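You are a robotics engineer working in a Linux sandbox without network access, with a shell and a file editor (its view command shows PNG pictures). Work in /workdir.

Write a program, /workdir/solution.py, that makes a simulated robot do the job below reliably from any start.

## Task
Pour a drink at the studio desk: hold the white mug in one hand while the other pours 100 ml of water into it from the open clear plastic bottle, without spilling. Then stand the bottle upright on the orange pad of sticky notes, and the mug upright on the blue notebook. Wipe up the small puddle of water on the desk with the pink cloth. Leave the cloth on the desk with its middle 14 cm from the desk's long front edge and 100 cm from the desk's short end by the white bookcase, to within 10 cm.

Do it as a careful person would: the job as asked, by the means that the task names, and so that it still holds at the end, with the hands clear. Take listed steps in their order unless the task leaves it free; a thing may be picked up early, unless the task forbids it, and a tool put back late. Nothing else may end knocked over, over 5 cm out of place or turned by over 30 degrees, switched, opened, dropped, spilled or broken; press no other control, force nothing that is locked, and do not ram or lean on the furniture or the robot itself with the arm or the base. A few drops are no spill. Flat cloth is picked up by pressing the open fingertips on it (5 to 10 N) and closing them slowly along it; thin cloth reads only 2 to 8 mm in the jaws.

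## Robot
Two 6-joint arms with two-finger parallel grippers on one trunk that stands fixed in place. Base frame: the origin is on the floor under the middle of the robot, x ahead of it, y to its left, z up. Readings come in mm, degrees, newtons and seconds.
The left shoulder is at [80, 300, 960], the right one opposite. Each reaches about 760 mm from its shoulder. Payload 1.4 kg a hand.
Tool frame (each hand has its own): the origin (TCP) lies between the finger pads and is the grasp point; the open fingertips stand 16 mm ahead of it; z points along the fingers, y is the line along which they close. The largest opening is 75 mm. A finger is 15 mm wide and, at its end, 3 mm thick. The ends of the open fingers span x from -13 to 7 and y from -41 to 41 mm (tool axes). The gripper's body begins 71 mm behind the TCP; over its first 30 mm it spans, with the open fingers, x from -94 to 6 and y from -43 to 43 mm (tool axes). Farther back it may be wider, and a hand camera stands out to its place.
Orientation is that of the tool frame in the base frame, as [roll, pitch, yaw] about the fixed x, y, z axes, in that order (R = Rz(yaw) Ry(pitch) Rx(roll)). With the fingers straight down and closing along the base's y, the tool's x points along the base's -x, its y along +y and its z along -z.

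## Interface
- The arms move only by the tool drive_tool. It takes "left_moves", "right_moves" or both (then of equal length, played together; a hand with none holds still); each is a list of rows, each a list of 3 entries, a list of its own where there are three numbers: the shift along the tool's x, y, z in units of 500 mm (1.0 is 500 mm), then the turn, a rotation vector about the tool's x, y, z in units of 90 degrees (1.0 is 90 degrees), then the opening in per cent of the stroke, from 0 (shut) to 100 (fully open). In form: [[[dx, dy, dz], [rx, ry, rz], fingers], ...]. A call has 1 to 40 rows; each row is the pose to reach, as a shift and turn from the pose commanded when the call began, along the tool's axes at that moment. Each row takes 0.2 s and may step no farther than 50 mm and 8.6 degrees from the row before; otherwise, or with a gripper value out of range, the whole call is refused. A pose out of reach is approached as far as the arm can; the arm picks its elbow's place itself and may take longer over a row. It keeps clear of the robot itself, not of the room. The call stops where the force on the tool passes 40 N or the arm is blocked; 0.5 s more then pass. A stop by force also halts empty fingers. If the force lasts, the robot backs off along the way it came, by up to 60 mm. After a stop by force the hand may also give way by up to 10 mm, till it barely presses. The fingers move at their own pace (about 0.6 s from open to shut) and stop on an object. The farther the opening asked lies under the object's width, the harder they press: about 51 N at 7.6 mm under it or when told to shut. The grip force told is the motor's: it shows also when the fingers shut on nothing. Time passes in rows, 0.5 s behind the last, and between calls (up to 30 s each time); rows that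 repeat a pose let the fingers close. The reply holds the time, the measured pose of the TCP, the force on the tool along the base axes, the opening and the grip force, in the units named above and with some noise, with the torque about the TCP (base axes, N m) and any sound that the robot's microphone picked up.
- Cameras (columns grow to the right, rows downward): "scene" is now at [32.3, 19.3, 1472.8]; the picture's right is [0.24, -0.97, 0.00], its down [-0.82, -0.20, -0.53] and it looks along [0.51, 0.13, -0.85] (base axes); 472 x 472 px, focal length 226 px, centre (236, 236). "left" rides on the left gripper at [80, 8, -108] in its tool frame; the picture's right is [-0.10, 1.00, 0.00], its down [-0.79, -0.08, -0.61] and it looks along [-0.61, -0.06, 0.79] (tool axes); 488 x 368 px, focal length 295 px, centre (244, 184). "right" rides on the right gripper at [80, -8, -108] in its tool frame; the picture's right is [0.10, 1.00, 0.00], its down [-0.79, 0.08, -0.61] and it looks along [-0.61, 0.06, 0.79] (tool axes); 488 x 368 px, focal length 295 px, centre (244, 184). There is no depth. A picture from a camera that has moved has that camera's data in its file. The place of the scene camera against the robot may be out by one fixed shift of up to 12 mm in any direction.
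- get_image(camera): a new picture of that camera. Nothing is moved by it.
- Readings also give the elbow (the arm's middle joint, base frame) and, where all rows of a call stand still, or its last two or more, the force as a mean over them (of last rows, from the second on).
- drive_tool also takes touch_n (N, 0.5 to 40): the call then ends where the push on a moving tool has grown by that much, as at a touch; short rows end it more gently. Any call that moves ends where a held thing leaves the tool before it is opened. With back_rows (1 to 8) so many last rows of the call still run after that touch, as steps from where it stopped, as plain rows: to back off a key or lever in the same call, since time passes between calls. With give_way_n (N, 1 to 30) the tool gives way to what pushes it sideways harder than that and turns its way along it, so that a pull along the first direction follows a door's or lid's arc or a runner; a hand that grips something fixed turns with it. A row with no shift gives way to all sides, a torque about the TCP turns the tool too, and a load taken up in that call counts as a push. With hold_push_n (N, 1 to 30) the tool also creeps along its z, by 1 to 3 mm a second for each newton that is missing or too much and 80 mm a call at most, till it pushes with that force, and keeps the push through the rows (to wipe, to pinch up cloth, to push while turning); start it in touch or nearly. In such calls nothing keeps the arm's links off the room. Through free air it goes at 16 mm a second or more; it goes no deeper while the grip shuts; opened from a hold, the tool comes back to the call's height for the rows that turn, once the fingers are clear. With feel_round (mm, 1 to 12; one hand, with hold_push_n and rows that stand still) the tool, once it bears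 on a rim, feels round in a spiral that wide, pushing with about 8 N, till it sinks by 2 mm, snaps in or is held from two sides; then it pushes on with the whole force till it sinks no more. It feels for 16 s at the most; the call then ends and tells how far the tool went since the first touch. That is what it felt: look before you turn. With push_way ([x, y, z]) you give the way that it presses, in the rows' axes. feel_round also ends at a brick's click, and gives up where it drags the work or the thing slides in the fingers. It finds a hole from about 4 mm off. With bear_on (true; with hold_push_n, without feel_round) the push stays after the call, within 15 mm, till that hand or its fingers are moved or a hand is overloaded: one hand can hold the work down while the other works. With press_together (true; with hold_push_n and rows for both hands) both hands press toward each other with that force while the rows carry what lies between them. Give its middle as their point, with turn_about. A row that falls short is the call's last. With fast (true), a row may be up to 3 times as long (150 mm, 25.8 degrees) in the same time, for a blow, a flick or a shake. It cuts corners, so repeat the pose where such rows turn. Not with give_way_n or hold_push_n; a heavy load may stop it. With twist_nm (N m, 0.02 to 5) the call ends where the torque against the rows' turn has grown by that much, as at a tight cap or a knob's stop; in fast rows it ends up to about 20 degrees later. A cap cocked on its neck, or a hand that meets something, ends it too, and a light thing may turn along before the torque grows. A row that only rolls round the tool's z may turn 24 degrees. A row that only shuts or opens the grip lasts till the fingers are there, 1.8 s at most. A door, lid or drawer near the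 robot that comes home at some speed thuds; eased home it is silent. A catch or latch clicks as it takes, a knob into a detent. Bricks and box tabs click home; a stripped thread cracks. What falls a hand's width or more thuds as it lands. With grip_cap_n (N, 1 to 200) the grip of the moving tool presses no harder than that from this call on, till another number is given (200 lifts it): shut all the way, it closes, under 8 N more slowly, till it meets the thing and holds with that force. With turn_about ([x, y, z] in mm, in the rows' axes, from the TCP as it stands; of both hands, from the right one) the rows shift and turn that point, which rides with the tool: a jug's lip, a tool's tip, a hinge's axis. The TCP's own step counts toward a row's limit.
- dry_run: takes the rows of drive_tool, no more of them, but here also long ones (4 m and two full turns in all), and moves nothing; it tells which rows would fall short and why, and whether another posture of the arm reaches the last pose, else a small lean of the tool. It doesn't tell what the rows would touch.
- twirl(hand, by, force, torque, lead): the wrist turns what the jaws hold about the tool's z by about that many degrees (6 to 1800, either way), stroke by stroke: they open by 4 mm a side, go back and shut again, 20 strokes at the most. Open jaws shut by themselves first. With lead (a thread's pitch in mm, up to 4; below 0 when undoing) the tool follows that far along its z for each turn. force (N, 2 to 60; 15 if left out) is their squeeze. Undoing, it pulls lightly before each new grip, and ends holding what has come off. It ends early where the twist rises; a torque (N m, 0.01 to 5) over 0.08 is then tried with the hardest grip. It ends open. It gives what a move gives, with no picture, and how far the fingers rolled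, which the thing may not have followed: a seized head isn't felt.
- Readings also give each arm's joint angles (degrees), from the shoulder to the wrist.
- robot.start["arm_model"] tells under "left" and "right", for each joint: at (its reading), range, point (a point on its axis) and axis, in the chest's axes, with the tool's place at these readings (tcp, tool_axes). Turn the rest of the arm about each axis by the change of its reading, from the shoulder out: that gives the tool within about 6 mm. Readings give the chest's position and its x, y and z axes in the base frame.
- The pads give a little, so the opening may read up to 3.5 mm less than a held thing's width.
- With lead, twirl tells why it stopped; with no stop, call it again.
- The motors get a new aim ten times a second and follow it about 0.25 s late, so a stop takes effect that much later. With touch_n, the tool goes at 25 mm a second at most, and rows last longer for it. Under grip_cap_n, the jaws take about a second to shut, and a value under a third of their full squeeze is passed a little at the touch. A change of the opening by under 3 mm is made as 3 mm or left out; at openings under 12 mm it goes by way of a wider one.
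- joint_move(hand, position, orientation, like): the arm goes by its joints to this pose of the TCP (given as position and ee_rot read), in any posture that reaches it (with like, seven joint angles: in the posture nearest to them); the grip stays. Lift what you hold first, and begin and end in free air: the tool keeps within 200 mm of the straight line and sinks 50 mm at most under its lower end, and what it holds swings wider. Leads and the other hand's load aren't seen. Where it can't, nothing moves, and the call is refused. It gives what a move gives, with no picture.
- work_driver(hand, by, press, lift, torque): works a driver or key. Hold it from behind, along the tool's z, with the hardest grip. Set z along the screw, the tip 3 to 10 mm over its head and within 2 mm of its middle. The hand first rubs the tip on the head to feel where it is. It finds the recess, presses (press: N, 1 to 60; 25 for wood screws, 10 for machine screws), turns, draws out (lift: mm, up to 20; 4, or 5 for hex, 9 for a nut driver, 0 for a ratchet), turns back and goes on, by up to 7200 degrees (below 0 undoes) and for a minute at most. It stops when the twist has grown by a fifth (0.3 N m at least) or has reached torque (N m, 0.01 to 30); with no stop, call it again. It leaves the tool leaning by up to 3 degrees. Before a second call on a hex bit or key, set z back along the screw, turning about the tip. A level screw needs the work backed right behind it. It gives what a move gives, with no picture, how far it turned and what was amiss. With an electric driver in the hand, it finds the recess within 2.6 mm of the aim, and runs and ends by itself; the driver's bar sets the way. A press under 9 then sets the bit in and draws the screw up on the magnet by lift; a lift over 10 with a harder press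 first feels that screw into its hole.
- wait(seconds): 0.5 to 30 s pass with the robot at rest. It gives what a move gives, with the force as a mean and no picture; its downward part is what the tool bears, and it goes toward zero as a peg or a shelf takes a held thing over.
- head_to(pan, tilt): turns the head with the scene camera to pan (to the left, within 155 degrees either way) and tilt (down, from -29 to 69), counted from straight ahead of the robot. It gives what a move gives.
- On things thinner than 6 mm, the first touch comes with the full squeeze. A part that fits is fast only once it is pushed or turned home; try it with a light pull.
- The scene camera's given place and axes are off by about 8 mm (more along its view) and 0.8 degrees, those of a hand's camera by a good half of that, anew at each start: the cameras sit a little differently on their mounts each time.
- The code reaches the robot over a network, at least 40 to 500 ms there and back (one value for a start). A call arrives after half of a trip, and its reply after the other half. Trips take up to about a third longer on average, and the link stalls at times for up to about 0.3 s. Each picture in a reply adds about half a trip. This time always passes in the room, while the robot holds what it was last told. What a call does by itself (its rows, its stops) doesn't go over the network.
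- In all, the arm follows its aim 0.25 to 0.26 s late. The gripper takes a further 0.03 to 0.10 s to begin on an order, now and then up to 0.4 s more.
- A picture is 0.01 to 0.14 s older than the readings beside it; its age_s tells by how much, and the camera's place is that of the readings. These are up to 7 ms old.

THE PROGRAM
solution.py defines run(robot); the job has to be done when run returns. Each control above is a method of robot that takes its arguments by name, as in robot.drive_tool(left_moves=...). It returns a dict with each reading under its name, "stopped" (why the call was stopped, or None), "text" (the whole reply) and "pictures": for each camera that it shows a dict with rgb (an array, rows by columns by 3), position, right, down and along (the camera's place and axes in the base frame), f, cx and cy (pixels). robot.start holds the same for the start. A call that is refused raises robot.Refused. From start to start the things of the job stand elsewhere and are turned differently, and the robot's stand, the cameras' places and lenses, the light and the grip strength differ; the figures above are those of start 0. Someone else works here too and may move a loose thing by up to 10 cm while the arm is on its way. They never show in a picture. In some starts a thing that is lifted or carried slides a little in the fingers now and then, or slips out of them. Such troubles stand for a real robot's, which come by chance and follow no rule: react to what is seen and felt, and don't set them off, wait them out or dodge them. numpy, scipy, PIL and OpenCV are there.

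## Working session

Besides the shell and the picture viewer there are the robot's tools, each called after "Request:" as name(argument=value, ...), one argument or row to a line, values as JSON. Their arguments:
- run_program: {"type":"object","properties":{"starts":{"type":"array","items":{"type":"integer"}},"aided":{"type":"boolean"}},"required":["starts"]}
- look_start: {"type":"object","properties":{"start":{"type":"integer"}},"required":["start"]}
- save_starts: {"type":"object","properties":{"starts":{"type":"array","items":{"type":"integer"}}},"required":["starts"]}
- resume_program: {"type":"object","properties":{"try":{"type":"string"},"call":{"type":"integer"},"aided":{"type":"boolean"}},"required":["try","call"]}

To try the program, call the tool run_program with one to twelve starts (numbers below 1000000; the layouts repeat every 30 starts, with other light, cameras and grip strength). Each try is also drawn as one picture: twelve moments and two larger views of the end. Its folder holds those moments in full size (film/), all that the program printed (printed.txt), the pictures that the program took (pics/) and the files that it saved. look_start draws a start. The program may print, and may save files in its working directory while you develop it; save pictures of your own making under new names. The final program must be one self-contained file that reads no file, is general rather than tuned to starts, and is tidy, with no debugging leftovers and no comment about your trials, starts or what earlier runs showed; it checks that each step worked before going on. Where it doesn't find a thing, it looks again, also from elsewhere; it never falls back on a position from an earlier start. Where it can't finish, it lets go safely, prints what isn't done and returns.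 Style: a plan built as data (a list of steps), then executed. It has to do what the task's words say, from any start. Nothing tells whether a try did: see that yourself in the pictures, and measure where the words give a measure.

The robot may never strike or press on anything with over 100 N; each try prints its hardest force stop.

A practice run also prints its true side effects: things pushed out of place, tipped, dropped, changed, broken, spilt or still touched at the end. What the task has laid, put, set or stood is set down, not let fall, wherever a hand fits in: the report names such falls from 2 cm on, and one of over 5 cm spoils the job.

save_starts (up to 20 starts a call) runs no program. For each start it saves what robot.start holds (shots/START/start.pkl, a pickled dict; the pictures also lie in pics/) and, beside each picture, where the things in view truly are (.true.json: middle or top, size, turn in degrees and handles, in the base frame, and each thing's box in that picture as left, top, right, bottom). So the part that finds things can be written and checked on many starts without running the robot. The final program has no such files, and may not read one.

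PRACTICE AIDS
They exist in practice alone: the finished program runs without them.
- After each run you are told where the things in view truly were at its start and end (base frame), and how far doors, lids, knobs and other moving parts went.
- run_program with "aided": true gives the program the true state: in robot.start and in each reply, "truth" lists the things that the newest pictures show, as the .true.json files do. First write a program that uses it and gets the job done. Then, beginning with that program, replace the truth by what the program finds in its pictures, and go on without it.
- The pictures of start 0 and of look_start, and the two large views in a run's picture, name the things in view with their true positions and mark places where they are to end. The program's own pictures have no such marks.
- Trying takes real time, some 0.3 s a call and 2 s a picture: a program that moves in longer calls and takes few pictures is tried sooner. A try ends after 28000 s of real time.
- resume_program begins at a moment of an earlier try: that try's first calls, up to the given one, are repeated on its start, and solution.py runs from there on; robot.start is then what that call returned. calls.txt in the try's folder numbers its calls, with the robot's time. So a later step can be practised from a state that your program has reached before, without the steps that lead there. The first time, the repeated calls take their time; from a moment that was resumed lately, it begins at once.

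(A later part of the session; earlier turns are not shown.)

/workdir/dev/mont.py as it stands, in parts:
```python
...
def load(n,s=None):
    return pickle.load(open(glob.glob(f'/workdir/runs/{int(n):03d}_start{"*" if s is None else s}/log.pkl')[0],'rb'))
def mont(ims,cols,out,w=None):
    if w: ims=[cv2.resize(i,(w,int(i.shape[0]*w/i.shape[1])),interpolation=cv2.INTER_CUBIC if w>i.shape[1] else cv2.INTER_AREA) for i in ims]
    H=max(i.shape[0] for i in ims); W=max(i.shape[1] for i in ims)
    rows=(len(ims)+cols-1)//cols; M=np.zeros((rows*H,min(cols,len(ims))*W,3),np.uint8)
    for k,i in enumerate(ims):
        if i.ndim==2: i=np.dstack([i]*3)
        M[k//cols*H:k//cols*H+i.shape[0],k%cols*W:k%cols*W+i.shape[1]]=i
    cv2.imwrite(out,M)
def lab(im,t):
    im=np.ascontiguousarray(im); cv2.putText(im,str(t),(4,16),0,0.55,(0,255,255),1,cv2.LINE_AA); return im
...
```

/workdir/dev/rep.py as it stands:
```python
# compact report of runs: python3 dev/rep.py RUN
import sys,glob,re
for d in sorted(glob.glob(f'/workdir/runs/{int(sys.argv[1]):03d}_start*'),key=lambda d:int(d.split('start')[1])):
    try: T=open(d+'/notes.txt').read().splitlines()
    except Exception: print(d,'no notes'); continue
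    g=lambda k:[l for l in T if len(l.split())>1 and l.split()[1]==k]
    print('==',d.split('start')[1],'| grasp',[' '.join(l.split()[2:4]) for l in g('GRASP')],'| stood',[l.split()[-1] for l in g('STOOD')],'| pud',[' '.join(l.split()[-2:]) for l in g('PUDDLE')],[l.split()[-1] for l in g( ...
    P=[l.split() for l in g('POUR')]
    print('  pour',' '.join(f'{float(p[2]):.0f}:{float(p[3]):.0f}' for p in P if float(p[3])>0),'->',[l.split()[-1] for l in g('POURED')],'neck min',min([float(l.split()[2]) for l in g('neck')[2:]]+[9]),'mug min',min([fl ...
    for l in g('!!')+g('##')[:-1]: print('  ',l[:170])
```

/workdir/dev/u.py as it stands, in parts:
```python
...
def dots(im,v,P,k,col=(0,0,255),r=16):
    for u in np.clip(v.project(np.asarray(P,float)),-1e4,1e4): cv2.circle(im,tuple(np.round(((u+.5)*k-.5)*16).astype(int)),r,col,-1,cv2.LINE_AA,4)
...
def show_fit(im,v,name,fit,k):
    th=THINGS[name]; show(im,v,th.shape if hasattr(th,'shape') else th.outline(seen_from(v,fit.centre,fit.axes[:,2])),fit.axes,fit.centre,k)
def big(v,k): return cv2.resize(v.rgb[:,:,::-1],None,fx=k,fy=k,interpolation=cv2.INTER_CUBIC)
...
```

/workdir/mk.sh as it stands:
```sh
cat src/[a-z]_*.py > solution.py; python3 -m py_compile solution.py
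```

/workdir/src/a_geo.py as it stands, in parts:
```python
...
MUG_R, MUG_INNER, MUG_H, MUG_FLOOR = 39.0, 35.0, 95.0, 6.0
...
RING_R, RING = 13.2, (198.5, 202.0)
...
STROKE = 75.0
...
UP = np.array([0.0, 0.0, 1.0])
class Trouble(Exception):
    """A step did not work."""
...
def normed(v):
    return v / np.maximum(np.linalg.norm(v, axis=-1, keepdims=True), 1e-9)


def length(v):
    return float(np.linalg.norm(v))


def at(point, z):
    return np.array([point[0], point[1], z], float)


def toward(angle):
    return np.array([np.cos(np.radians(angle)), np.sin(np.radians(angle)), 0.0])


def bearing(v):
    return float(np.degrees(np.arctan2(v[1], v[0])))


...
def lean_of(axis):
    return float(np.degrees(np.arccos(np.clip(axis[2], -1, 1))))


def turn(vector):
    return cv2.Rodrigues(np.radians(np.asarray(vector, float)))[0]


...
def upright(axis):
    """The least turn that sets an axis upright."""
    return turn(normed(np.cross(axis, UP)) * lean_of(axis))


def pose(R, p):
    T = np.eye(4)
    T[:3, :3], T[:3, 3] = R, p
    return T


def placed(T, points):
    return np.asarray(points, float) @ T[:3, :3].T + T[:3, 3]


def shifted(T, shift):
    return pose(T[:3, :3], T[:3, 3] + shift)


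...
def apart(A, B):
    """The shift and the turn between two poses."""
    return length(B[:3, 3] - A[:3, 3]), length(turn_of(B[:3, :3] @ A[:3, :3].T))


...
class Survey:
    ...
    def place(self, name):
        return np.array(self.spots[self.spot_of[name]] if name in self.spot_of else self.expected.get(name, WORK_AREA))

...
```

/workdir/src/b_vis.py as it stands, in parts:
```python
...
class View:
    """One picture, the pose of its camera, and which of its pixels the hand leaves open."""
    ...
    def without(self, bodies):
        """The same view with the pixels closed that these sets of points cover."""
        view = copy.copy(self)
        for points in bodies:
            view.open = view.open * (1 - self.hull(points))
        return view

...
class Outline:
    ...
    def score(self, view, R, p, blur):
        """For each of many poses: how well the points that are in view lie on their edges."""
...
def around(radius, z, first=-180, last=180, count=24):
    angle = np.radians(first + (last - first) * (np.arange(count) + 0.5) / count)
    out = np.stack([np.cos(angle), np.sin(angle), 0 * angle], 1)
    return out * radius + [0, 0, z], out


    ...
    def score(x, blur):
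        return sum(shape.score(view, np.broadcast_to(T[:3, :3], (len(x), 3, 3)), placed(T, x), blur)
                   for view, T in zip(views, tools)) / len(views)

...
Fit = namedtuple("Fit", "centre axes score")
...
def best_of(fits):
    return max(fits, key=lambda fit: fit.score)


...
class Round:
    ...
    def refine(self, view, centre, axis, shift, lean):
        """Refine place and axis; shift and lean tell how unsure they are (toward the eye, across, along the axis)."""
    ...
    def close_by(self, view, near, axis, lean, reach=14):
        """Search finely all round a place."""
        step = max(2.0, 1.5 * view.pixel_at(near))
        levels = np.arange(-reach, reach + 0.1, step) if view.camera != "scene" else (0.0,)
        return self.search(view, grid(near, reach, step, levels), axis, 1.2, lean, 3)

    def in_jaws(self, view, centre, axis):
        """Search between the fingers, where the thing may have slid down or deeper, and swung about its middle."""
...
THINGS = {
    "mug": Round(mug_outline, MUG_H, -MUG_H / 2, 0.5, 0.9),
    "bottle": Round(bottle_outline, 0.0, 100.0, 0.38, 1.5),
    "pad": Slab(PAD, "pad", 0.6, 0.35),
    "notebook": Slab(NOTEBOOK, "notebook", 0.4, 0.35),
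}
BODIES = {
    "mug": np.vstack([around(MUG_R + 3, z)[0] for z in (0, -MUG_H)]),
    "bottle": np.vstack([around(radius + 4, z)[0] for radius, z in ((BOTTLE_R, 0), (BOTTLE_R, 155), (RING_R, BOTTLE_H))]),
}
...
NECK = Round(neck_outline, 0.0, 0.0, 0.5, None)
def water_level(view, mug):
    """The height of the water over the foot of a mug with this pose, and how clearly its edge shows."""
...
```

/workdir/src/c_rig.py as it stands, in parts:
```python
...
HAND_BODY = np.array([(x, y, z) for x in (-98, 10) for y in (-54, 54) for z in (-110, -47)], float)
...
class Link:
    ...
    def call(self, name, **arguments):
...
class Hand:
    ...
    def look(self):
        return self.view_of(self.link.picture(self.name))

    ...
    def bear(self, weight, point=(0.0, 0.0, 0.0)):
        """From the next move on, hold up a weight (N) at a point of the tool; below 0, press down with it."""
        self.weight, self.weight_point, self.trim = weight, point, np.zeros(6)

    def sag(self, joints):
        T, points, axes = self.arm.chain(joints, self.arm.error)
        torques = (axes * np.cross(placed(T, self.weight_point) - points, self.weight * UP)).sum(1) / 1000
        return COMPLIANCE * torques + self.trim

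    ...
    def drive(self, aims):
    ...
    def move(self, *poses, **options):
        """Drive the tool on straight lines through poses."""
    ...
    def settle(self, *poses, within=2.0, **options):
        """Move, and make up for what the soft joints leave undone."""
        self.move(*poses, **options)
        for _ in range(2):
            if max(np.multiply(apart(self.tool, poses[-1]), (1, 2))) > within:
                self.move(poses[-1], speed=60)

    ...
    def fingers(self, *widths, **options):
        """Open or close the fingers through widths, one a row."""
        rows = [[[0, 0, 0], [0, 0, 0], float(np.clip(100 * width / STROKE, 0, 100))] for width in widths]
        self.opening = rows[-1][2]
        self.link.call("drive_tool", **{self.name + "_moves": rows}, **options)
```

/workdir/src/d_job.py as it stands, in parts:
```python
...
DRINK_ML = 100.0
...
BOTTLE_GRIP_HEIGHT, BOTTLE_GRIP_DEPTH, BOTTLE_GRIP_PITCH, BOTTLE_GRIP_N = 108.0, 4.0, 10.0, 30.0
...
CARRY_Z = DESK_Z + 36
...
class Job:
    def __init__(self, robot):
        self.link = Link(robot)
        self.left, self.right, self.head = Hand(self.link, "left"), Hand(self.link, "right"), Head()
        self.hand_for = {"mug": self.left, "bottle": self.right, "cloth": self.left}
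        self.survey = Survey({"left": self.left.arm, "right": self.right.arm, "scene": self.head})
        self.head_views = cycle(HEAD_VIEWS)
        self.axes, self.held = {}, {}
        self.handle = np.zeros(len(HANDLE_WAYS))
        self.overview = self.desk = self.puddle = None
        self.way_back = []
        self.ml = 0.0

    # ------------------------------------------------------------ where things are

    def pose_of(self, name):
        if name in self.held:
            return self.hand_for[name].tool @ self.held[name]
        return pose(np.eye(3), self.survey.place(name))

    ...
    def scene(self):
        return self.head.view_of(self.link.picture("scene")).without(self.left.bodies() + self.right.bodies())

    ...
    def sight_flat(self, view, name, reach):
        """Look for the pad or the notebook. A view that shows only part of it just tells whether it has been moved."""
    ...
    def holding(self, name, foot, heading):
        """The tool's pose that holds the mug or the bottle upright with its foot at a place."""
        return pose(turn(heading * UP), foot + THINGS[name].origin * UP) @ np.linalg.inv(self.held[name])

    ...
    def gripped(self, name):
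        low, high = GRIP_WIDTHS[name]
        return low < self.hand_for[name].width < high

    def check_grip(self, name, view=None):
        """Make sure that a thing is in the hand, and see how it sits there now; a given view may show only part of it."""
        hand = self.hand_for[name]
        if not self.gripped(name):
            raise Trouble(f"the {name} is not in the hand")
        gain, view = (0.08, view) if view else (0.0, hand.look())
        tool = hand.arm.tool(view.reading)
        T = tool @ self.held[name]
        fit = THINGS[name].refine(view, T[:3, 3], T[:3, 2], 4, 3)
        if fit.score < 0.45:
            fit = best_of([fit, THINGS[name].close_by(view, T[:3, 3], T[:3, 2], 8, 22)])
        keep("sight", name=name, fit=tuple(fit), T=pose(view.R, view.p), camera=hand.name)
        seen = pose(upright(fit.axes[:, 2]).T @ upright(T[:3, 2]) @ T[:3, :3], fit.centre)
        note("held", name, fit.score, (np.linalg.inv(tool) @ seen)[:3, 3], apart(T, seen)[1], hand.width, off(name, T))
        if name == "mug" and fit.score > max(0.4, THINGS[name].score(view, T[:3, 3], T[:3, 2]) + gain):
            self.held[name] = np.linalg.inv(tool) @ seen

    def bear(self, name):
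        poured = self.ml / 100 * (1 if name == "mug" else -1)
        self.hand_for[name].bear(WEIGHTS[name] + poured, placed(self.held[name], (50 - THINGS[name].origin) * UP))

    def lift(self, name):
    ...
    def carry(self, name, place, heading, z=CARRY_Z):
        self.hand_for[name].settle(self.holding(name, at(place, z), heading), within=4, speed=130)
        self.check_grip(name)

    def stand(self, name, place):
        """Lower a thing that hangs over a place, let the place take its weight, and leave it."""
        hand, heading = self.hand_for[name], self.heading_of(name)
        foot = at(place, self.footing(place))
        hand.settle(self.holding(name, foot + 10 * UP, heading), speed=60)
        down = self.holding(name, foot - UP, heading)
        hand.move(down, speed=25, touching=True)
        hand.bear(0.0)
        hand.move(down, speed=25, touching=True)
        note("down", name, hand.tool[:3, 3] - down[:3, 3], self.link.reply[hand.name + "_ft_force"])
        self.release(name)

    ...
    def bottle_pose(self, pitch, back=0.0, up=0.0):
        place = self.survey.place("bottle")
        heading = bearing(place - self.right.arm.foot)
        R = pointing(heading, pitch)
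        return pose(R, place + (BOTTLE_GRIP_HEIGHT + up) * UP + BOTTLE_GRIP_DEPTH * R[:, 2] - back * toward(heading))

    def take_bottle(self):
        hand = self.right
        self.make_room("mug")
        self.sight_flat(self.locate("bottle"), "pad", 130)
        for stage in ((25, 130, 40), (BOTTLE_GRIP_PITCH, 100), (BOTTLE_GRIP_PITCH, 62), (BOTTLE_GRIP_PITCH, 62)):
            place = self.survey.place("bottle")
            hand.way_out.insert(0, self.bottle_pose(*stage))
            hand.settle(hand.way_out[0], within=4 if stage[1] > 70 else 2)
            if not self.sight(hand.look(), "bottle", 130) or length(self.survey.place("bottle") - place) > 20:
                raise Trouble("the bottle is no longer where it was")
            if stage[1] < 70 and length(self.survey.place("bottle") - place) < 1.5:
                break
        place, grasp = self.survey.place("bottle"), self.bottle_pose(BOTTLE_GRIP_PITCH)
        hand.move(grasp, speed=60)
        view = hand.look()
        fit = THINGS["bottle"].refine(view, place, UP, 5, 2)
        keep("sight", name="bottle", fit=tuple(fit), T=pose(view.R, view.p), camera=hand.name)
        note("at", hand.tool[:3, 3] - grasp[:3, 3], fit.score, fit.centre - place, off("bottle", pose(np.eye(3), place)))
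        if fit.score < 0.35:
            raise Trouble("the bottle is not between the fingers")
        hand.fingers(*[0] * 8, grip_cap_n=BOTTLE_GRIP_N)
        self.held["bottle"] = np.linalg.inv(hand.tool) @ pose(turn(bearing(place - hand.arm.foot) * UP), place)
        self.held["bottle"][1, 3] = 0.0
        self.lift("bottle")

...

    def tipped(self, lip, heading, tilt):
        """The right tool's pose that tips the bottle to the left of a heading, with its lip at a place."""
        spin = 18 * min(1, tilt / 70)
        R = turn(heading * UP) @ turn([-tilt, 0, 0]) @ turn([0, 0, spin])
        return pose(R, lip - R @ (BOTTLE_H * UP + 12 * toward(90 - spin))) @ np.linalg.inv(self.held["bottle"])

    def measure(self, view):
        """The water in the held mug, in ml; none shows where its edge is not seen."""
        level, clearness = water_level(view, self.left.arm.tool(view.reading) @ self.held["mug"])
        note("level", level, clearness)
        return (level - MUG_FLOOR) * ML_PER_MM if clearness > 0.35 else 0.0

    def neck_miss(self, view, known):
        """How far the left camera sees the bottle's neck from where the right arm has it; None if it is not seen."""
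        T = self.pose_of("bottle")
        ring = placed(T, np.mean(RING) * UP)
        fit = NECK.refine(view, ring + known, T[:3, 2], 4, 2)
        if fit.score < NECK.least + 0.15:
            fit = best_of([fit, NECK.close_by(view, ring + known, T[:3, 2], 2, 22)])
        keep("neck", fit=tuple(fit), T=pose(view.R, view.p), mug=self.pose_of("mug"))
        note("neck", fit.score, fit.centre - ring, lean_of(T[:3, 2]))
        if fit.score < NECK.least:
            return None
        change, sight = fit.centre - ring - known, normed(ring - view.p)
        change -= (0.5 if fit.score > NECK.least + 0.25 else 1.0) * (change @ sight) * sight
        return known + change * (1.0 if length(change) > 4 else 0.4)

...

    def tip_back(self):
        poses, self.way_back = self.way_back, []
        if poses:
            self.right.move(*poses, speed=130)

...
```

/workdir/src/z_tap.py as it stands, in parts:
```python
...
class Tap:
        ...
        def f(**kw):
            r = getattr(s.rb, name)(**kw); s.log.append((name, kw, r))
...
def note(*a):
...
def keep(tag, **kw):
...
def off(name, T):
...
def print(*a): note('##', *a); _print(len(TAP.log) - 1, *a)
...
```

View /workdir/v/m.png

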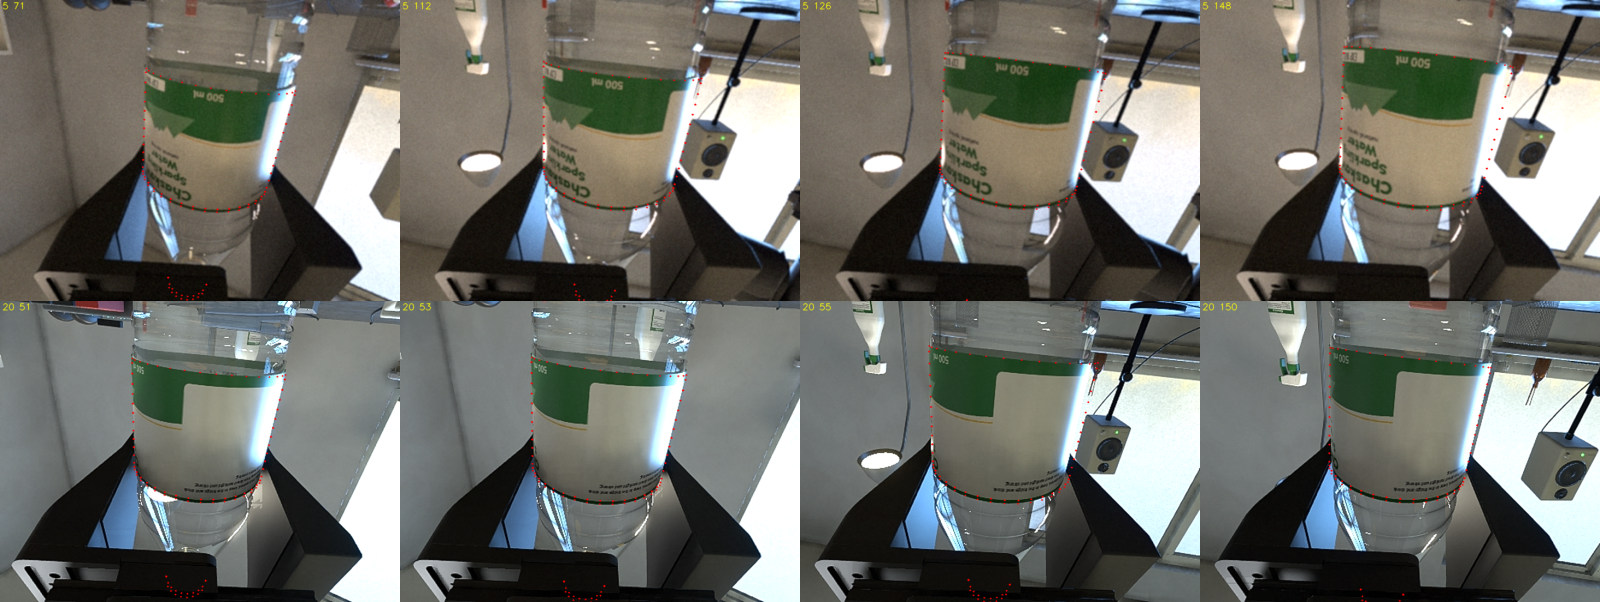

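```bash
cd /workdir; python3 - <<'E'
exec(open('/workdir/dev/u.py').read())
L=load('13','20'); last=None
for i,(n,kw,r) in enumerate(L):
    for t in r.get('truth') or []:
        if 'sticky' in t['name'] or 'pad' in t['name']:
            c=(t.get('centre'),t.get('top'),t['yaw'])
            if c!=last: print(i,n,c,r.get('right_position'),r.get('right_ee_rot'),[ (u['centre'],u['foot_top_z']) for u in r['truth'] if 'bottle' in u['name']]); last=c
E
```

```text
0 start ([612.0, -190.0, 755.0], None, -64.0) [396.7, -300.5, 884.6] [179.6, 0.0, -180.0] [([760.0, -84.0, 856.0], [750.0, 963.0])]
155 drive_tool ([605.0, -195.0, 755.0], None, -65.0) [716.4, -122.3, 842.9] [-160.5, 78.7, -122.0] [([763.0, -85.0, 856.0], [750.0, 963.0])]
```

```bash
cd /workdir; python3 - <<'E'
exec(open('/workdir/dev/u.py').read())
L=load('13','20')
for i in list(range(44,56))+list(range(148,158)):
    n,kw,r=L[i]
    print(i,n,r.get('right_position'),r.get('right_ee_rot'),r.get('right_ft_force'),[(t['name'][:5],t['centre']) for t in r.get('truth') or [] if 'sticky' in t['name'] or 'bottle' in t['name']])
E
cat runs/013_start20/notes.txt | tail -12 | cut -c1-150
```

```text
44 get_image None None None [('water', [760.0, -84.0, 856.0]), ('stick', [612.0, -190.0, 755.0])]
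45 drive_tool [713.3, -99.8, 859.0] [-156.5, 79.2, -139.9] [3.9, 2.7, -0.1] [('water', [760.0, -84.0, 856.0]), ('stick', [612.0, -190.0, 755.0])]
46 drive_tool [712.7, -98.9, 856.8] [-156.6, 79.0, -139.7] [-2.1, -0.6, 2.1] [('water', [760.0, -84.0, 856.0]), ('stick', [612.0, -190.0, 755.0])]
47 get_image None None None [('water', [760.0, -84.0, 856.0]), ('stick', [612.0, -190.0, 755.0])]
48 drive_tool [773.2, -82.1, 858.7] [-156.5, 78.9, -140.0] [-10.2, -3.2, 1.6] [('water', [760.0, -84.0, 856.0]), ('stick', [612.0, -190.0, 755.0])]
49 get_image None None None [('water', [760.0, -84.0, 856.0]), ('stick', [612.0, -190.0, 755.0])]
50 drive_tool [773.3, -82.2, 858.9] [-156.0, 78.9, -139.5] [-5.8, -1.5, 2.8] [('water', [760.0, -84.0, 856.0]), ('stick', [612.0, -190.0, 755.0])]
51 get_image None None None [('water', [760.0, -84.0, 856.0]), ('stick', [612.0, -190.0, 755.0])]
52 drive_tool [775.4, -84.3, 896.3] [-155.5, 79.3, -139.0] [3.9, 1.3, -4.5] [('water', [760.0, -86.0, 891.0]), ('stick', [612.0, -190.0, 755.0])]
53 get_image None None None [('water', [760.0, -86.0, 891.0]), ('stick', [612.0, -190.0, 755.0])]
54 drive_tool [576.9, -60.8, 896.3] [-157.5, 78.9, -120.7] [4.5, 1.3, -5.0] [('water', [560.0, -73.0, 890.0]), ('stick', [612.0, -190.0, 755.0])]
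55 get_image None None None [('water', [560.0, -73.0, 890.0]), ('stick', [612.0, -190.0, 755.0])]
148 drive_tool [775.3, -78.6, 899.7] [-154.2, 79.2, -117.3] [1.1, 1.1, -0.5] [('water', [758.0, -87.0, 893.0]), ('stick', [612.0, -190.0, 755.0])]
149 drive_tool [774.8, -79.0, 896.1] [-156.0, 79.2, -118.3] [-9.7, -1.6, -0.6] [('water', [757.0, -88.0, 889.0]), ('stick', [612.0, -190.0, 755.0])]
150 get_image None None None [('water', [757.0, -88.0, 889.0]), ('stick', [612.0, -190.0, 755.0])]
151 drive_tool [774.0, -78.1, 868.1] [-157.2, 78.8, -119.6] [-6.8, -1.2, 1.2] [('water', [757.0, -88.0, 862.0]), ('stick', [612.0, -190.0, 755.0])]
152 drive_tool [775.7, -79.1, 864.0] [-154.4, 79.3, -116.9] [-8.5, -0.9, 0.6] [('water', [758.0, -88.0, 857.0]), ('stick', [612.0, -190.0, 755.0])]
153 drive_tool [775.0, -77.1, 863.5] [-148.2, 80.3, -110.2] [7.8, 2.0, 0.4] [('water', [758.0, -88.0, 857.0]), ('stick', [612.0, -190.0, 755.0])]
154 drive_tool [771.4, -78.3, 851.7] [-156.5, 79.0, -118.2] [0.6, 0.4, 0.5] [('water', [763.0, -85.0, 856.0]), ('stick', [612.0, -190.0, 755.0])]
155 drive_tool [716.4, -122.3, 842.9] [-160.5, 78.7, -122.0] [7.5, 1.8, -2.1] [('water', [763.0, -85.0, 856.0]), ('stick', [605.0, -195.0, 755.0])]
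156 drive_tool [650.8, -118.5, 890.1] [-170.4, 64.3, -152.9] [5.8, 0.6, -1.8] [('water', [763.0, -85.0, 856.0]), ('stick', [605.0, -195.0, 755.0])]
157 drive_tool [305.5, -470.5, 998.8] [-179.6, -0.2, 149.2] [3.0, -1.4, -0.5] [('water', [763.0, -85.0, 856.0]), ('stick', [605.0, -195.0, 755.0])]
119 ## pour 100 ml into the mug: the bottle's neck is not seen over the mug
122 held bottle 0.57 [110.5   0.5  10.7] 2.67 57.7 T[-11.9  -4.5  -1.6] 3/0
124 held mug 0.83 [ -9.3 -35.3  -5.6] 0.4 6.8 T[-1.3 -2.   2.6] 1/0
128 neck 0.26 [ 2.  17.4 -9.4] 67.76
132 neck 0.32 [ 4.3  5.9 -6.2] 69.93
134 neck 0.3 [-4.5  9.   3.2] 71.82
134 ## pour 100 ml into the mug: the bottle's neck is not seen over the mug
139 held mug 0.72 [ -9.3 -35.3  -5.4] 0.08 6.8 T[-6.4  0.8 -0.7] 1/0
142 down mug [0.4 1.3 0.1] [-11.3, 7.3, -2.4]
150 held bottle 0.59 [110.4   0.7  11. ] 2.83 57.7 T[-10.1  -4.   -3.5] 3/0
153 down bottle [0.6 1.3 4.7] [7.8, 2.0, 0.4]
157 ## Not done: pour 100 ml into the mug; stand the bottle on the pad; stand the mug on the notebook; find the puddle; wipe up the puddle; leave the 
```

```bash
cd /workdir; python3 - <<'E'
p='src/c_rig.py'; s=open(p).read()
s=s.replace('''    def sag(self, joints):''','''    def relax(self):
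        """Aim at where the arm is, so that it stays there when the fingers open."""
        self.bear(0.0)
        self.drive(np.linspace(self.aim, self.joints, 3)[1:])

    def sag(self, joints):''')
open(p,'w').write(s)

p='src/d_job.py'; s=open(p).read()
s=s.replace('''        self.ml = 0.0

''','''        self.ml = self.tilt = 0.0

''',1)
a=s.index('    def check_grip'); b=s.index('    def bear(self, name)')
s=s[:a]+'''    def check_grip(self, name, view=None):
        """Make sure that a thing is in the hand, and see how it sits there now; a given view may show only part of it."""
        hand, thing = self.hand_for[name], THINGS[name]
        if not self.gripped(name):
            raise Trouble(f"the {name} is not in the hand")
        gain = 0.08 if view or name == "bottle" else 0.0
        view = view or hand.look()
        tool = hand.arm.tool(view.reading)
        T = tool @ self.held[name]
        fit = thing.refine(view, T[:3, 3], T[:3, 2], (2.5, 1.5, 3) if name == "bottle" else 4, 2.5)
        if name == "bottle" or fit.score < 0.5:
            fit = best_of([fit, thing.in_jaws(view, T[:3, 3], T[:3, 2])])
        if name == "mug" and fit.score < 0.45:
            fit = best_of([fit, thing.close_by(view, T[:3, 3], T[:3, 2], 8, 22)])
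        keep("sight", name=name, fit=tuple(fit), T=pose(view.R, view.p), camera=hand.name)
        seen = pose(upright(fit.axes[:, 2]).T @ upright(T[:3, 2]) @ T[:3, :3], fit.centre)
        note("held", name, fit.score, (np.linalg.inv(tool) @ seen)[:3, 3], apart(T, seen)[1], hand.width, off(name, T))
        if fit.score > max(thing.least - 0.08, thing.score(view, T[:3, 3], T[:3, 2]) + gain):
            self.held[name] = np.linalg.inv(tool) @ seen

'''+s[b:]
s=s.replace('''        hand.bear(0.0)
        hand.fingers(*np.linspace(hand.width + 5, STROKE, 5), STROKE, STROKE)
        if name == "bottle":
            hand.way_out = [shifted(hand.tool, -70 * toward(bearing(T[:3, 0]))), self.bottle_pose(25, 130, 40)]''','''        hand.relax()
        hand.fingers(*np.linspace(hand.width + 5, STROKE, 5), STROKE, STROKE)
        if name == "bottle":
            back = -toward(bearing(T[:3, 0]))
            hand.way_out = [shifted(hand.tool, 20 * back + 10 * UP), shifted(hand.tool, 70 * back + 20 * UP), self.bottle_pose(25, 130, 40)]''')
s=s.replace('''((25, 130, 40), (BOTTLE_GRIP_PITCH, 100), (BOTTLE_GRIP_PITCH, 62), (BOTTLE_GRIP_PITCH, 62))''','''((25, 130, 40), (BOTTLE_GRIP_PITCH, 100, 16), (BOTTLE_GRIP_PITCH, 62, 10), (BOTTLE_GRIP_PITCH, 62, 10))''')
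a=s.index('    def neck_miss'); b=s.index('    def tip_back')
s=s[:a]+'''    def sight_neck(self, view, reach=None):
        """Learn how far the left camera sees the bottle's neck from where the right arm has it."""
        T = self.pose_of("bottle")
        ring = placed(T, np.mean(RING) * UP) + self.miss
        fit = NECK.refine(view, ring, T[:3, 2], 4, 1.5)
        if reach or fit.score < NECK.least + 0.15:
            fit = best_of([fit, NECK.close_by(view, ring, T[:3, 2], 1.5, reach or 20)])
        keep("neck", fit=tuple(fit), T=pose(view.R, view.p), mug=self.pose_of("mug"))
        note("neck", fit.score, fit.centre - ring + self.miss, lean_of(T[:3, 2]), off("bottle", T))
        if fit.score < NECK.least:
            return False
        change, sight = fit.centre - ring, normed(ring - view.p)
        if not reach:
            change -= (0.5 if fit.score > NECK.least + 0.25 else 1.0) * (change @ sight) * sight
        self.miss = self.miss + change * (1.0 if length(change) > 4 else 0.4)
        return True

    def over_rim(self, rim, short, tilt):
        """The right tool's pose that has the tipped bottle's lip above a rim, a little short of its middle."""
        above = np.interp(tilt, (66, 72, 85), (36, 31, 26))
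        return self.tipped(rim - short * toward(self.heading + 90) + above * UP - self.miss, tilt)

    def meet(self):
        """Tip the bottle to short of pouring, then bring the mug under its lip along the left camera's line of sight."""
        front = placed(self.desk, np.column_stack([np.arange(-1300, -700, 5.0), np.full(120, 140), np.zeros(120)]))
        spot = min(front, key=lambda place: abs(length(at(place, 0) - self.left.arm.foot) - 440))
        self.heading, self.miss = bearing(spot - self.right.arm.foot) - 8, np.zeros(3)
        side, rim = toward(self.heading + 90), at(spot, CARRY_Z + MUG_H)
        sight = turn(self.heading * UP) @ normed(np.array([72.0, -74.0, -62.0]))
        self.carry("bottle", spot - 200 * side, self.heading)
        self.carry("mug", spot - 80 * sight, self.heading - 15, CARRY_Z - 80 * sight[2])
        tipping = [self.tipped(rim - np.interp(tilt, (0, 60), (188, 62)) * side + np.interp(tilt, (0, 30, 60), (118, 100, 52)) * UP, tilt)
                   for tilt in np.linspace(0, 60, 13)]
        self.way_back = tipping[::-1]
        self.right.move(*tipping, self.over_rim(rim, 28, 68), speed=130)
        for back, short, tilt in ((80, 28, 68), (80, 22, 68), (40, 18, 70), (0, 14, 72)):
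            self.right.settle(self.over_rim(rim, short, tilt), speed=60)
            self.left.settle(self.holding("mug", at(spot, CARRY_Z) - back * sight, self.heading - 15), within=3, speed=60)
            view = self.left.look().without([placed(self.pose_of("mug"), BODIES["mug"])] * (back == 80))
            if not self.sight_neck(view, {28: 42, 22: 12}.get(short)):
                raise Trouble("the bottle's neck is not seen over the mug")
        self.way_back[:0] = [self.over_rim(rim, 14, 72), self.over_rim(rim + 10 * UP, 40, 66)]

    def pour(self):
        """Tip the bottle by small steps, the smaller the fuller the mug and the faster its water rises."""
        self.meet()
        tilt, dry_tilt, unseen = 72.0, max(76.0, self.tilt - 5), 0
        while True:
            view = self.left.look()
            open_view = view.without([placed(self.right.tool, HAND_BODY), placed(self.pose_of("bottle"), BODIES["bottle"]) + self.miss])
            self.check_grip("mug", open_view)
            ml = max(self.measure(view.without([placed(self.right.tool, HAND_BODY)])), self.ml - 3)
            rise, self.ml = ml - self.ml, ml
            note("POUR", tilt, self.ml, self.link.reply["clock"])
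            if self.ml + rise / 2 > DRINK_ML - 2:
                break
            unseen = 0 if self.sight_neck(view) else unseen + 1
            if unseen > 2 or tilt > 104 or not self.gripped("bottle"):
                raise Trouble("the bottle does not pour as it should")
            if not unseen:
                tilt += 2 if tilt < dry_tilt else np.clip((DRINK_ML - self.ml - 2 * rise) / 40, 0.2 * (rise < 2), 1)
            self.tilt = max(self.tilt, tilt)
            self.right.move(self.over_rim(self.pose_of("mug")[:3, 3], 13, tilt), speed=40)
            self.link.call("wait", seconds=0.6)
        self.right.move(self.way_back.pop(0), speed=120)
        self.right.move(self.way_back.pop(0), self.way_back[0], speed=100)
        self.sight_flat(self.scene(), "pad", 130)
        self.tip_back()
        self.check_grip("mug")
        self.ml = self.measure(self.left.look())
        note("POURED", self.ml)
        if self.ml < DRINK_ML - 8:
            raise Trouble(f"the mug holds only {self.ml:.0f} ml")

'''+s[b:]
s=s.replace('''    def tipped(self, lip, heading, tilt):
        """The right tool's pose that tips the bottle to the left of a heading, with its lip at a place."""
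        spin = 18 * min(1, tilt / 70)
        R = turn(heading * UP)''','''    def tipped(self, lip, tilt):
        """The right tool's pose that tips the bottle to the left of the pouring heading, with its lip at a place."""
        spin = 18 * min(1, tilt / 70)
        R = turn(self.heading * UP)''')
s=s.replace('''        self.ml = self.tilt = 0.0
''','''        self.miss = np.zeros(3)
        self.ml = self.tilt = self.heading = 0.0
''')
open(p,'w').write(s)
E
cat > dev/t4.py <<'E'
exec(open('/workdir/dev/u.py').read())
for run,s in (('13','7'),('13','11'),('13','5')):
    L=load(run,s); N=pickle.load(open(glob.glob(f'/workdir/runs/{int(run):03d}_start{s}/notes.pkl')[0],'rb'))
    i,tag,d=[n for n in N if n[1]=='neck'][2]
    l=[l for l in open(glob.glob(f'/workdir/runs/{int(run):03d}_start{s}/notes.txt')[0]) if l.startswith(f'{i} neck')][0]
    ring=d['fit'][0]-np.array(l.split('[')[1].split(']')[0].split(),float)
    M=d['mug']; h=bearing(M[:3,0])+15
    print(h,(ring-d['T'][:3,3])@turn(h*UP),(ring-M[:3,3])@turn(h*UP))
E
python3 dev/t4.py
```

```text
36.062399836391876 [ 79.3 -95.1 -72.8] [  0.1 -29.6  38.4]
39.06637786642729 [ 83.8 -89.8 -60. ] [  4.2 -26.7  39.2]
36.53430888318434 [ 79.6 -90.  -67. ] [  1.1 -30.9  39. ]
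```

```bash
cd /workdir; python3 - <<'E'
p='src/d_job.py'; s=open(p).read()
s=s.replace('''        sight = turn(self.heading * UP) @ normed(np.array([72.0, -74.0, -62.0]))
''','''        meeting = self.holding("mug", at(spot, CARRY_Z), self.heading - 15)
        sight = normed(rim - 36 * side + 40 * UP - (meeting @ self.left.mount)[:3, 3])
''')
s=s.replace('''        for back, short, tilt in ((80, 28, 68), (80, 22, 68), (40, 18, 70), (0, 14, 72)):''','''        for back, short, tilt, reach in ((80, 28, 68, 42), (80, 22, 68, 12), (40, 18, 70, 0), (0, 14, 72, 0)):''')
s=s.replace('''{28: 42, 22: 12}.get(short)''','reach').replace('def sight_neck(self, view, reach=None)','def sight_neck(self, view, reach=0)')
open(p,'w').write(s)
E
sh mk.sh
```

```text
(no output)
```

Request:
run_program(
  starts=[5,20],
  aided=true,
)

```text
start 5: the program ran to its end; ended at 461 s after 284 calls; force stops 0; side effects: none; picture: runs/014_start5/film.png
truly, at the start (base frame, mm): mug middle [394.0, -42.0, 797.0], turned -141.0 degrees; water bottle middle [581.0, -140.0, 856.0], turned -21.0 degrees; sticky notes middle [725.0, -317.0, 755.0], turned -109.0 degrees; blue notebook middle [289.0, 152.0, 758.0], turned 114.0 degrees; pink microfibre cloth middle [481.0, 558.0, 756.0], its own corners [[393.0, 487.0, 752.0], [403.0, 483.0, 754.0], [404.0, 483.0, 757.0], [399.0, 498.0, 763.0]], 28% lying open; desk side leaf top [750.0, -269.0, 750.0], turned -45.0 degrees; ratchet screwdriver middle [259.0, 363.0, 768.0], turned -123.0 degrees; notebook cover middle [289.0, 152.0, 767.0], turned to -0.0 degrees (shut 0.0, open 178.0); bit case lid middle [255.0, 445.0, 763.0], turned to -0.0 degrees (shut 0.0, open 150.0); bit case middle [255.0, 445.0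, 756.0], turned -72.0 degrees; knob controller middle [199.0, 583.0, 832.0], turned -46.0 degrees; controller stand middle [207.0, 586.0, 820.0], turned -45.0 degrees; lid middle [693.0, -42.0, 756.0], turned -45.0 degrees; marker pen middle [792.0, 226.0, 759.0], turned 43.0 degrees; battery charger middle [735.0, 57.0, 765.0], turned -45.0 degrees
truly, at the end (base frame, mm): mug middle [286.0, 137.0, 815.0], turned -115.0 degrees; water bottle middle [717.0, -313.0, 866.0], turned -41.0 degrees; sticky notes middle [725.0, -317.0, 755.0], turned -109.0 degrees; blue notebook middle [289.0, 152.0, 758.0], turned 114.0 degrees; pink microfibre cloth middle [475.0, 20.0, 764.0], its own corners [[486.0, 124.0, 751.0], [477.0, 117.0, 754.0], [469.0, 117.0, 757.0], [493.0, 109.0, 760.0]], 20% lying open; desk side leaf top [750.0, -269.0, 750.0], turned -45.0 degrees; controller plug middle [273.0, 561.0, 856.0], turned 44.0 degrees; bit case lid middle [255.0, 445.0, 763.0], turned to -0.0 degrees (shut 0.0, open 150.0); bit case middle [255.0, 445.0, 756.0], turned -72.0 degrees; knob controller middle [199.0, 583.0, 832.0], turned -46.0 degrees; ratchet screwdriver middle [259.0, 363.0, 768.0], turned -123.0 degrees; spare lead plug middle [399.0, 542.0, 753.0], turned 61.0 degrees; controller stand middle [207.0, 586.0, 820.0], turned -45.0 degrees; controller cord middle [421.0, 645.0, 778.0]; notebook cover middle [289.0, 152.0, 767.0], turned to -0.0 degrees (shut 0.0, open 178.0)
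truly, parts that move: notebook cover turns from 0 (shut) to 178 (open) degrees: -0 at the start, -0 to -0 on the way, -0 at the end; bit case lid turns from 0 (shut) to 150 (open) degrees: -0 at the start, -0 to -0 on the way, -0 at the end; backslash key slides from 0 (shut) to 1 (open) mm: -0 at the start, -0 to -0 on the way, -0 at the end; delete key slides from 0 (shut) to 1 (open) mm: -0 at the start, -0 to -0 on the way, -0 at the end; enter key slides from 0 (shut) to 1 (open) mm: -0 at the start, -0 to -0 on the way, -0 at the end; charger switch slides from 0 (shut) to 10 (open) mm: 0 at the start, 0 to 0 on the way, 0 at the end; fourth encoder knob turns from -140 (shut) to 140 (open) degrees: -0 at the start, -0 to -0 on the way, -0 at the end; third encoder knob turns from -140 (shut) to 140 (open) degrees: -0 at the start, -0 to -0 on the way, -0 at the end
130 pour 100 ml into the mug: the mug holds only 88 ml
284 Done; the mug holds about 92 ml.

start 20: the program ran to its end; ended at 371 s after 221 calls; force stops 0; side effects: none; picture: runs/014_start20/film.png
truly, at the start (base frame, mm): mug middle [483.0, 20.0, 797.0], turned 107.0 degrees; water bottle middle [760.0, -84.0, 856.0], turned 12.0 degrees; sticky notes middle [612.0, -190.0, 755.0], turned -64.0 degrees; blue notebook middle [358.0, 196.0, 758.0], turned 107.0 degrees; pink microfibre cloth middle [516.0, 594.0, 756.0], its own corners [[428.0, 523.0, 752.0], [438.0, 519.0, 754.0], [440.0, 519.0, 757.0], [434.0, 533.0, 763.0]], 28% lying open; desk side leaf top [785.0, -233.0, 750.0], turned -45.0 degrees; notebook cover middle [358.0, 197.0, 767.0], turned to -0.0 degrees (shut 0.0, open 178.0); ratchet screwdriver middle [295.0, 398.0, 768.0], turned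 -123.0 degrees; bit case lid middle [290.0, 481.0, 763.0], turned to -0.0 degrees (shut 0.0, open 150.0); knob controller middle [234.0, 618.0, 832.0], turned -46.0 degrees; controller stand middle [242.0, 621.0, 820.0], turned -45.0 degrees; battery charger middle [771.0, 92.0, 765.0], turned -45.0 degrees
truly, at the end (base frame, mm): mug middle [349.0, 213.0, 815.0], turned 98.0 degrees; water bottle middle [602.0, -191.0, 866.0], turned 6.0 degrees; sticky notes middle [612.0, -189.0, 755.0], turned -64.0 degrees; blue notebook middle [358.0, 196.0, 758.0], turned 107.0 degrees; pink microfibre cloth middle [476.0, 47.0, 767.0], its own corners [[424.0, 20.0, 751.0], [382.0, 41.0, 751.0], [382.0, 22.0, 751.0], [386.0, 45.0, 755.0]], 19% lying open; desk side leaf top [785.0, -233.0, 750.0], turned -45.0 degrees; controller plug middle [308.0, 596.0, 856.0], turned 44.0 degrees; bit case lid middle [290.0, 481.0, 763.0], turned to -0.0 degrees (shut 0.0, open 150.0); ratchet screwdriver middle [295.0, 398.0, 768.0], turned -123.0 degrees; bit case middle [290.0, 481.0, 756.0], turned -72.0 degrees; knob controller middle [234.0, 618.0, 832.0], turned -46.0 degrees; controller stand middle [242.0, 621.0, 820.0], turned -45.0 degrees; notebook cover middle [358.0, 197.0, 767.0], turned to -0.0 degrees (shut 0.0, open 178.0)
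truly, parts that move: notebook cover turns from 0 (shut) to 178 (open) degrees: -0 at the start, -0 to -0 on the way, -0 at the end; bit case lid turns from 0 (shut) to 150 (open) degrees: -0 at the start, -0 to -0 on the way, -0 at the end; delete key slides from 0 (shut) to 1 (open) mm: -0 at the start, -0 to -0 on the way, -0 at the end; enter key slides from 0 (shut) to 1 (open) mm: -0 at the start, -0 to -0 on the way, -0 at the end; second shift key slides from 0 (shut) to 1 (open) mm: -0 at the start, -0 to -0 on the way, -0 at the end; charger switch slides from 0 (shut) to 10 (open) mm: 0 at the start, 0 to 0 on the way, 0 at the end; fourth encoder knob turns from -140 (shut) to 140 (open) degrees: -0 at the start, -0 to -0 on the way, -0 at the end; eighth encoder knob turns from -140 (shut) to 140 (open) degrees: -0 at the start, -0 to -0 on the way, -0 at the end
193 wipe up the puddle: the cloth is no longer where it was
221 Done; the mug holds about 94 ml.
```

```bash
cd /workdir; python3 dev/rep.py 14; for s in 5 20; do grep -E " neck " runs/014_start$s/notes.txt | head -6 | cut -c1-100; done; grep -E "level|POUR" runs/014_start5/notes.txt | cut -d' ' -f1-4 | paste - - | awk '$4>0.3' | cut -c1-60 | paste - - 
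```

```text
== 5 | grasp ['97.34 90'] | stood ['-34.18', '-72.53'] | pud ['0.53 0.26'] ['0.14'] | laid [' 24.5 -21.2  10. ']
  pour 84:19 85:51 85:50 86:63 86:74 86:80 87:87 87:94 72:90 74:90 76:90 78:90 80:90 82:90 82:90 82:90 83:90 83:89 83:89 84:89 84:88 84:88 85:89 85:88 85:88 85:87 86:87 86:87 87:86 87:96 -> ['87.55', '92.36'] neck min 0.68 mug min 0.51 bottle min 0.37
   130 ## pour 100 ml into the mug: the mug holds only 88 ml
== 20 | grasp ['155.11 90'] | stood ['-22.88', '-72.23'] | pud ['0.54 0.22'] ['0.13'] | laid ['-7.6 -2.3 10. ']
  pour 89:31 89:30 90:51 90:62 91:67 91:75 92:86 92:89 92:99 -> ['94.29'] neck min 0.61 mug min 0.65 bottle min 0.53
   193 ## wipe up the puddle: the cloth is no longer where it was
60 neck 0.75 [-4.4 -1.1 -3.2] 68.22 T[ 0.5 -5.5  1.2] 72/68
64 neck 0.73 [-11.1  -0.1   2.1] 68.11 T[ 1.9 -7.2  1.3] 71/68
67 neck 0.78 [-9.   0.6  2.1] 70.23 T[ 1.3 -7.3  1.7] 74/70
72 neck 0.69 [-9.1 -0.6  1.8] 73.05 T[ 1.5 -8.1  1.4] 76/73
73 neck 0.7 [-9.3 -0.5  1.9] 73.05 T[ 1.5 -8.1  1.4] 76/73
76 neck 0.68 [-8.3 -0.9  2.1] 74.6 T[ 2.1 -8.4  1.5] 78/75
67 neck 0.53 [  7.6 -10.  -13.9] 68.12 T[-6.8 -4.9 -0.5] 69/68
71 neck 0.7 [-11.4  -1.1  -5.1] 68.35 T[-8.2 -3.2 -1.2] 69/68
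76 neck 0.72 [-14.5   0.3  -1.7] 69.87 T[-6.7 -2.4 -0.4] 71/70
80 neck 0.63 [-15.9   0.7   1.1] 73.2 T[-5.8 -5.9 -0.1] 74/73
81 neck 0.63 [-16.3   0.9   1.4] 73.2 T[-5.8 -5.9 -0.1] 74/73
84 neck 0.61 [-12.2  -1.4  -0.5] 74.35 T[-4.9 -6.1 -0.2] 75/74
103 level 11.0 0.61	103 POUR 84.0 19.24	106 level 19.25 0.53	106 POUR 85.0 50.99
109 level 19.0 0.8	109 POUR 85.0 50.03	112 level 22.25 0.8	112 POUR 86.0 62.54
115 level 25.25 0.77	115 POUR 86.31 74.08	118 level 26.75 0.72	118 POUR 86.38 79.86
121 level 28.5 0.75	121 POUR 86.6 86.59	124 level 30.5 0.81	124 POUR 86.6 94.29
130 level 28.75 0.81	130 POURED 87.55	153 level 29.5 0.81	153 POUR 72.0 90.44
156 level 29.5 0.81	156 POUR 74.0 90.44	159 level 29.5 0.81	159 POUR 76.0 90.44
162 level 29.5 0.81	162 POUR 78.0 90.44	165 level 29.5 0.81	165 POUR 80.0 90.44
168 level 29.5 0.81	168 POUR 82.0 90.44	171 level 29.5 0.81	171 POUR 82.24 90.44
174 level 29.5 0.81	174 POUR 82.48 90.44	177 level 29.5 0.81	177 POUR 82.72 90.44
180 level 29.25 0.81	180 POUR 82.96 89.48	183 level 29.0 0.81	183 POUR 83.27 88.51
186 level 29.0 0.81	186 POUR 83.6 88.51	189 level 28.75 0.81	189 POUR 83.89 87.55
192 level 28.75 0.81	192 POUR 84.25 87.55	195 level 29.0 0.82	195 POUR 84.56 88.51
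198 level 28.75 0.82	198 POUR 84.8 87.55	201 level 28.75 0.82	201 POUR 85.16 87.55
204 level 28.5 0.82	204 POUR 85.47 86.59	207 level 28.5 0.82	207 POUR 85.85 86.59
210 level 28.5 0.82	210 POUR 86.19 86.59	213 level 28.25 0.81	213 POUR 86.52 85.63
216 level 31.0 0.77	216 POUR 86.93 96.21	222 level 30.0 0.8	222 POURED 92.36
```

```bash
cd /workdir; grep -E "^(121|124|129|130|144|153|168|183|198|213|216|221|222) held" runs/014_start5/notes.txt | cut -c1-100; cat > dev/lv.py <<'E'
exec(open('/workdir/dev/u.py').read())
ims=[]
for arg in sys.argv[1:]:
  rn,sel=arg.split(':'); run=rn.split('.'); L=load(*run); dd=glob.glob(f'/workdir/runs/{int(run[0]):03d}_start{run[1]}')[0]; N=pickle.load(open(dd+'/notes.pkl','rb'))
  for i in eval(sel):
    d=[n[2] for n in N if n[0]<=i and n[1]=='sight' and n[2]['name']=='mug'][-1]; f=Fit(*d['fit'])
    v=View(L[i][2]['pictures']['left'],d['T'],'left',None); im=np.clip(big(v,3)*1.4,0,255).astype(np.uint8); show_fit(im,v,'mug',f,3)
    h,c=water_level(v,pose(f.axes,f.centre)); ring=around(MUG_INNER,0,100,260,20)[0]@f.axes.T
    dots(im,v,f.centre+(h-MUG_H-ring[:,2:]/f.axes[2,2])*f.axes[:,2]+ring,3,(0,255,0),12)
    ims.append(lab(im[250:900,200:900],f'{rn} {i} {h} {c:.2f}'))
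mont(ims,4,'/workdir/v/m.png',400)
E
python3 dev/lv.py "14.5:[121,124,130,153,198,213,216,222]"
```

```text
121 held mug 0.53 [-12.  -34.1 -10.6] 0.63 7.2 T[-5.2  4.8 -1.4] 7/5
124 held mug 0.55 [-12.4 -34.1  -9.7] 0.86 7.2 T[-4.8  4.4 -0.9] 7/6
129 held mug 0.65 [-11.7 -36.2  -9.3] 2.22 6.7 T[-9.1  1.9  3.2] 3/1
153 held mug 0.59 [-11.6 -36.8  -9.1] 0.1 6.7 T[-7.4  3.5  4.3] 1/1
168 held mug 0.56 [-11.3 -36.8  -9.4] 0.13 6.7 T[-6.9  4.3  3.7] 0/1
183 held mug 0.55 [-11.4 -36.9  -9.3] 0.05 6.7 T[-6.5  4.2  2.4] 2/3
198 held mug 0.56 [-11.8 -34.4  -9.7] 1.94 6.7 T[-6.4  5.4  2.1] 4/5
213 held mug 0.57 [-11.7 -34.1  -9.8] 1.92 6.7 T[-5.4  4.7  1.5] 5/6
216 held mug 0.55 [-11.8 -34.1  -9.7] 0.06 6.7 T[-5.3  4.   0. ] 6/5
221 held mug 0.65 [-11.5 -36.2  -9.7] 1.41 6.7 T[-7.3  2.4  2.8] 1/2
```

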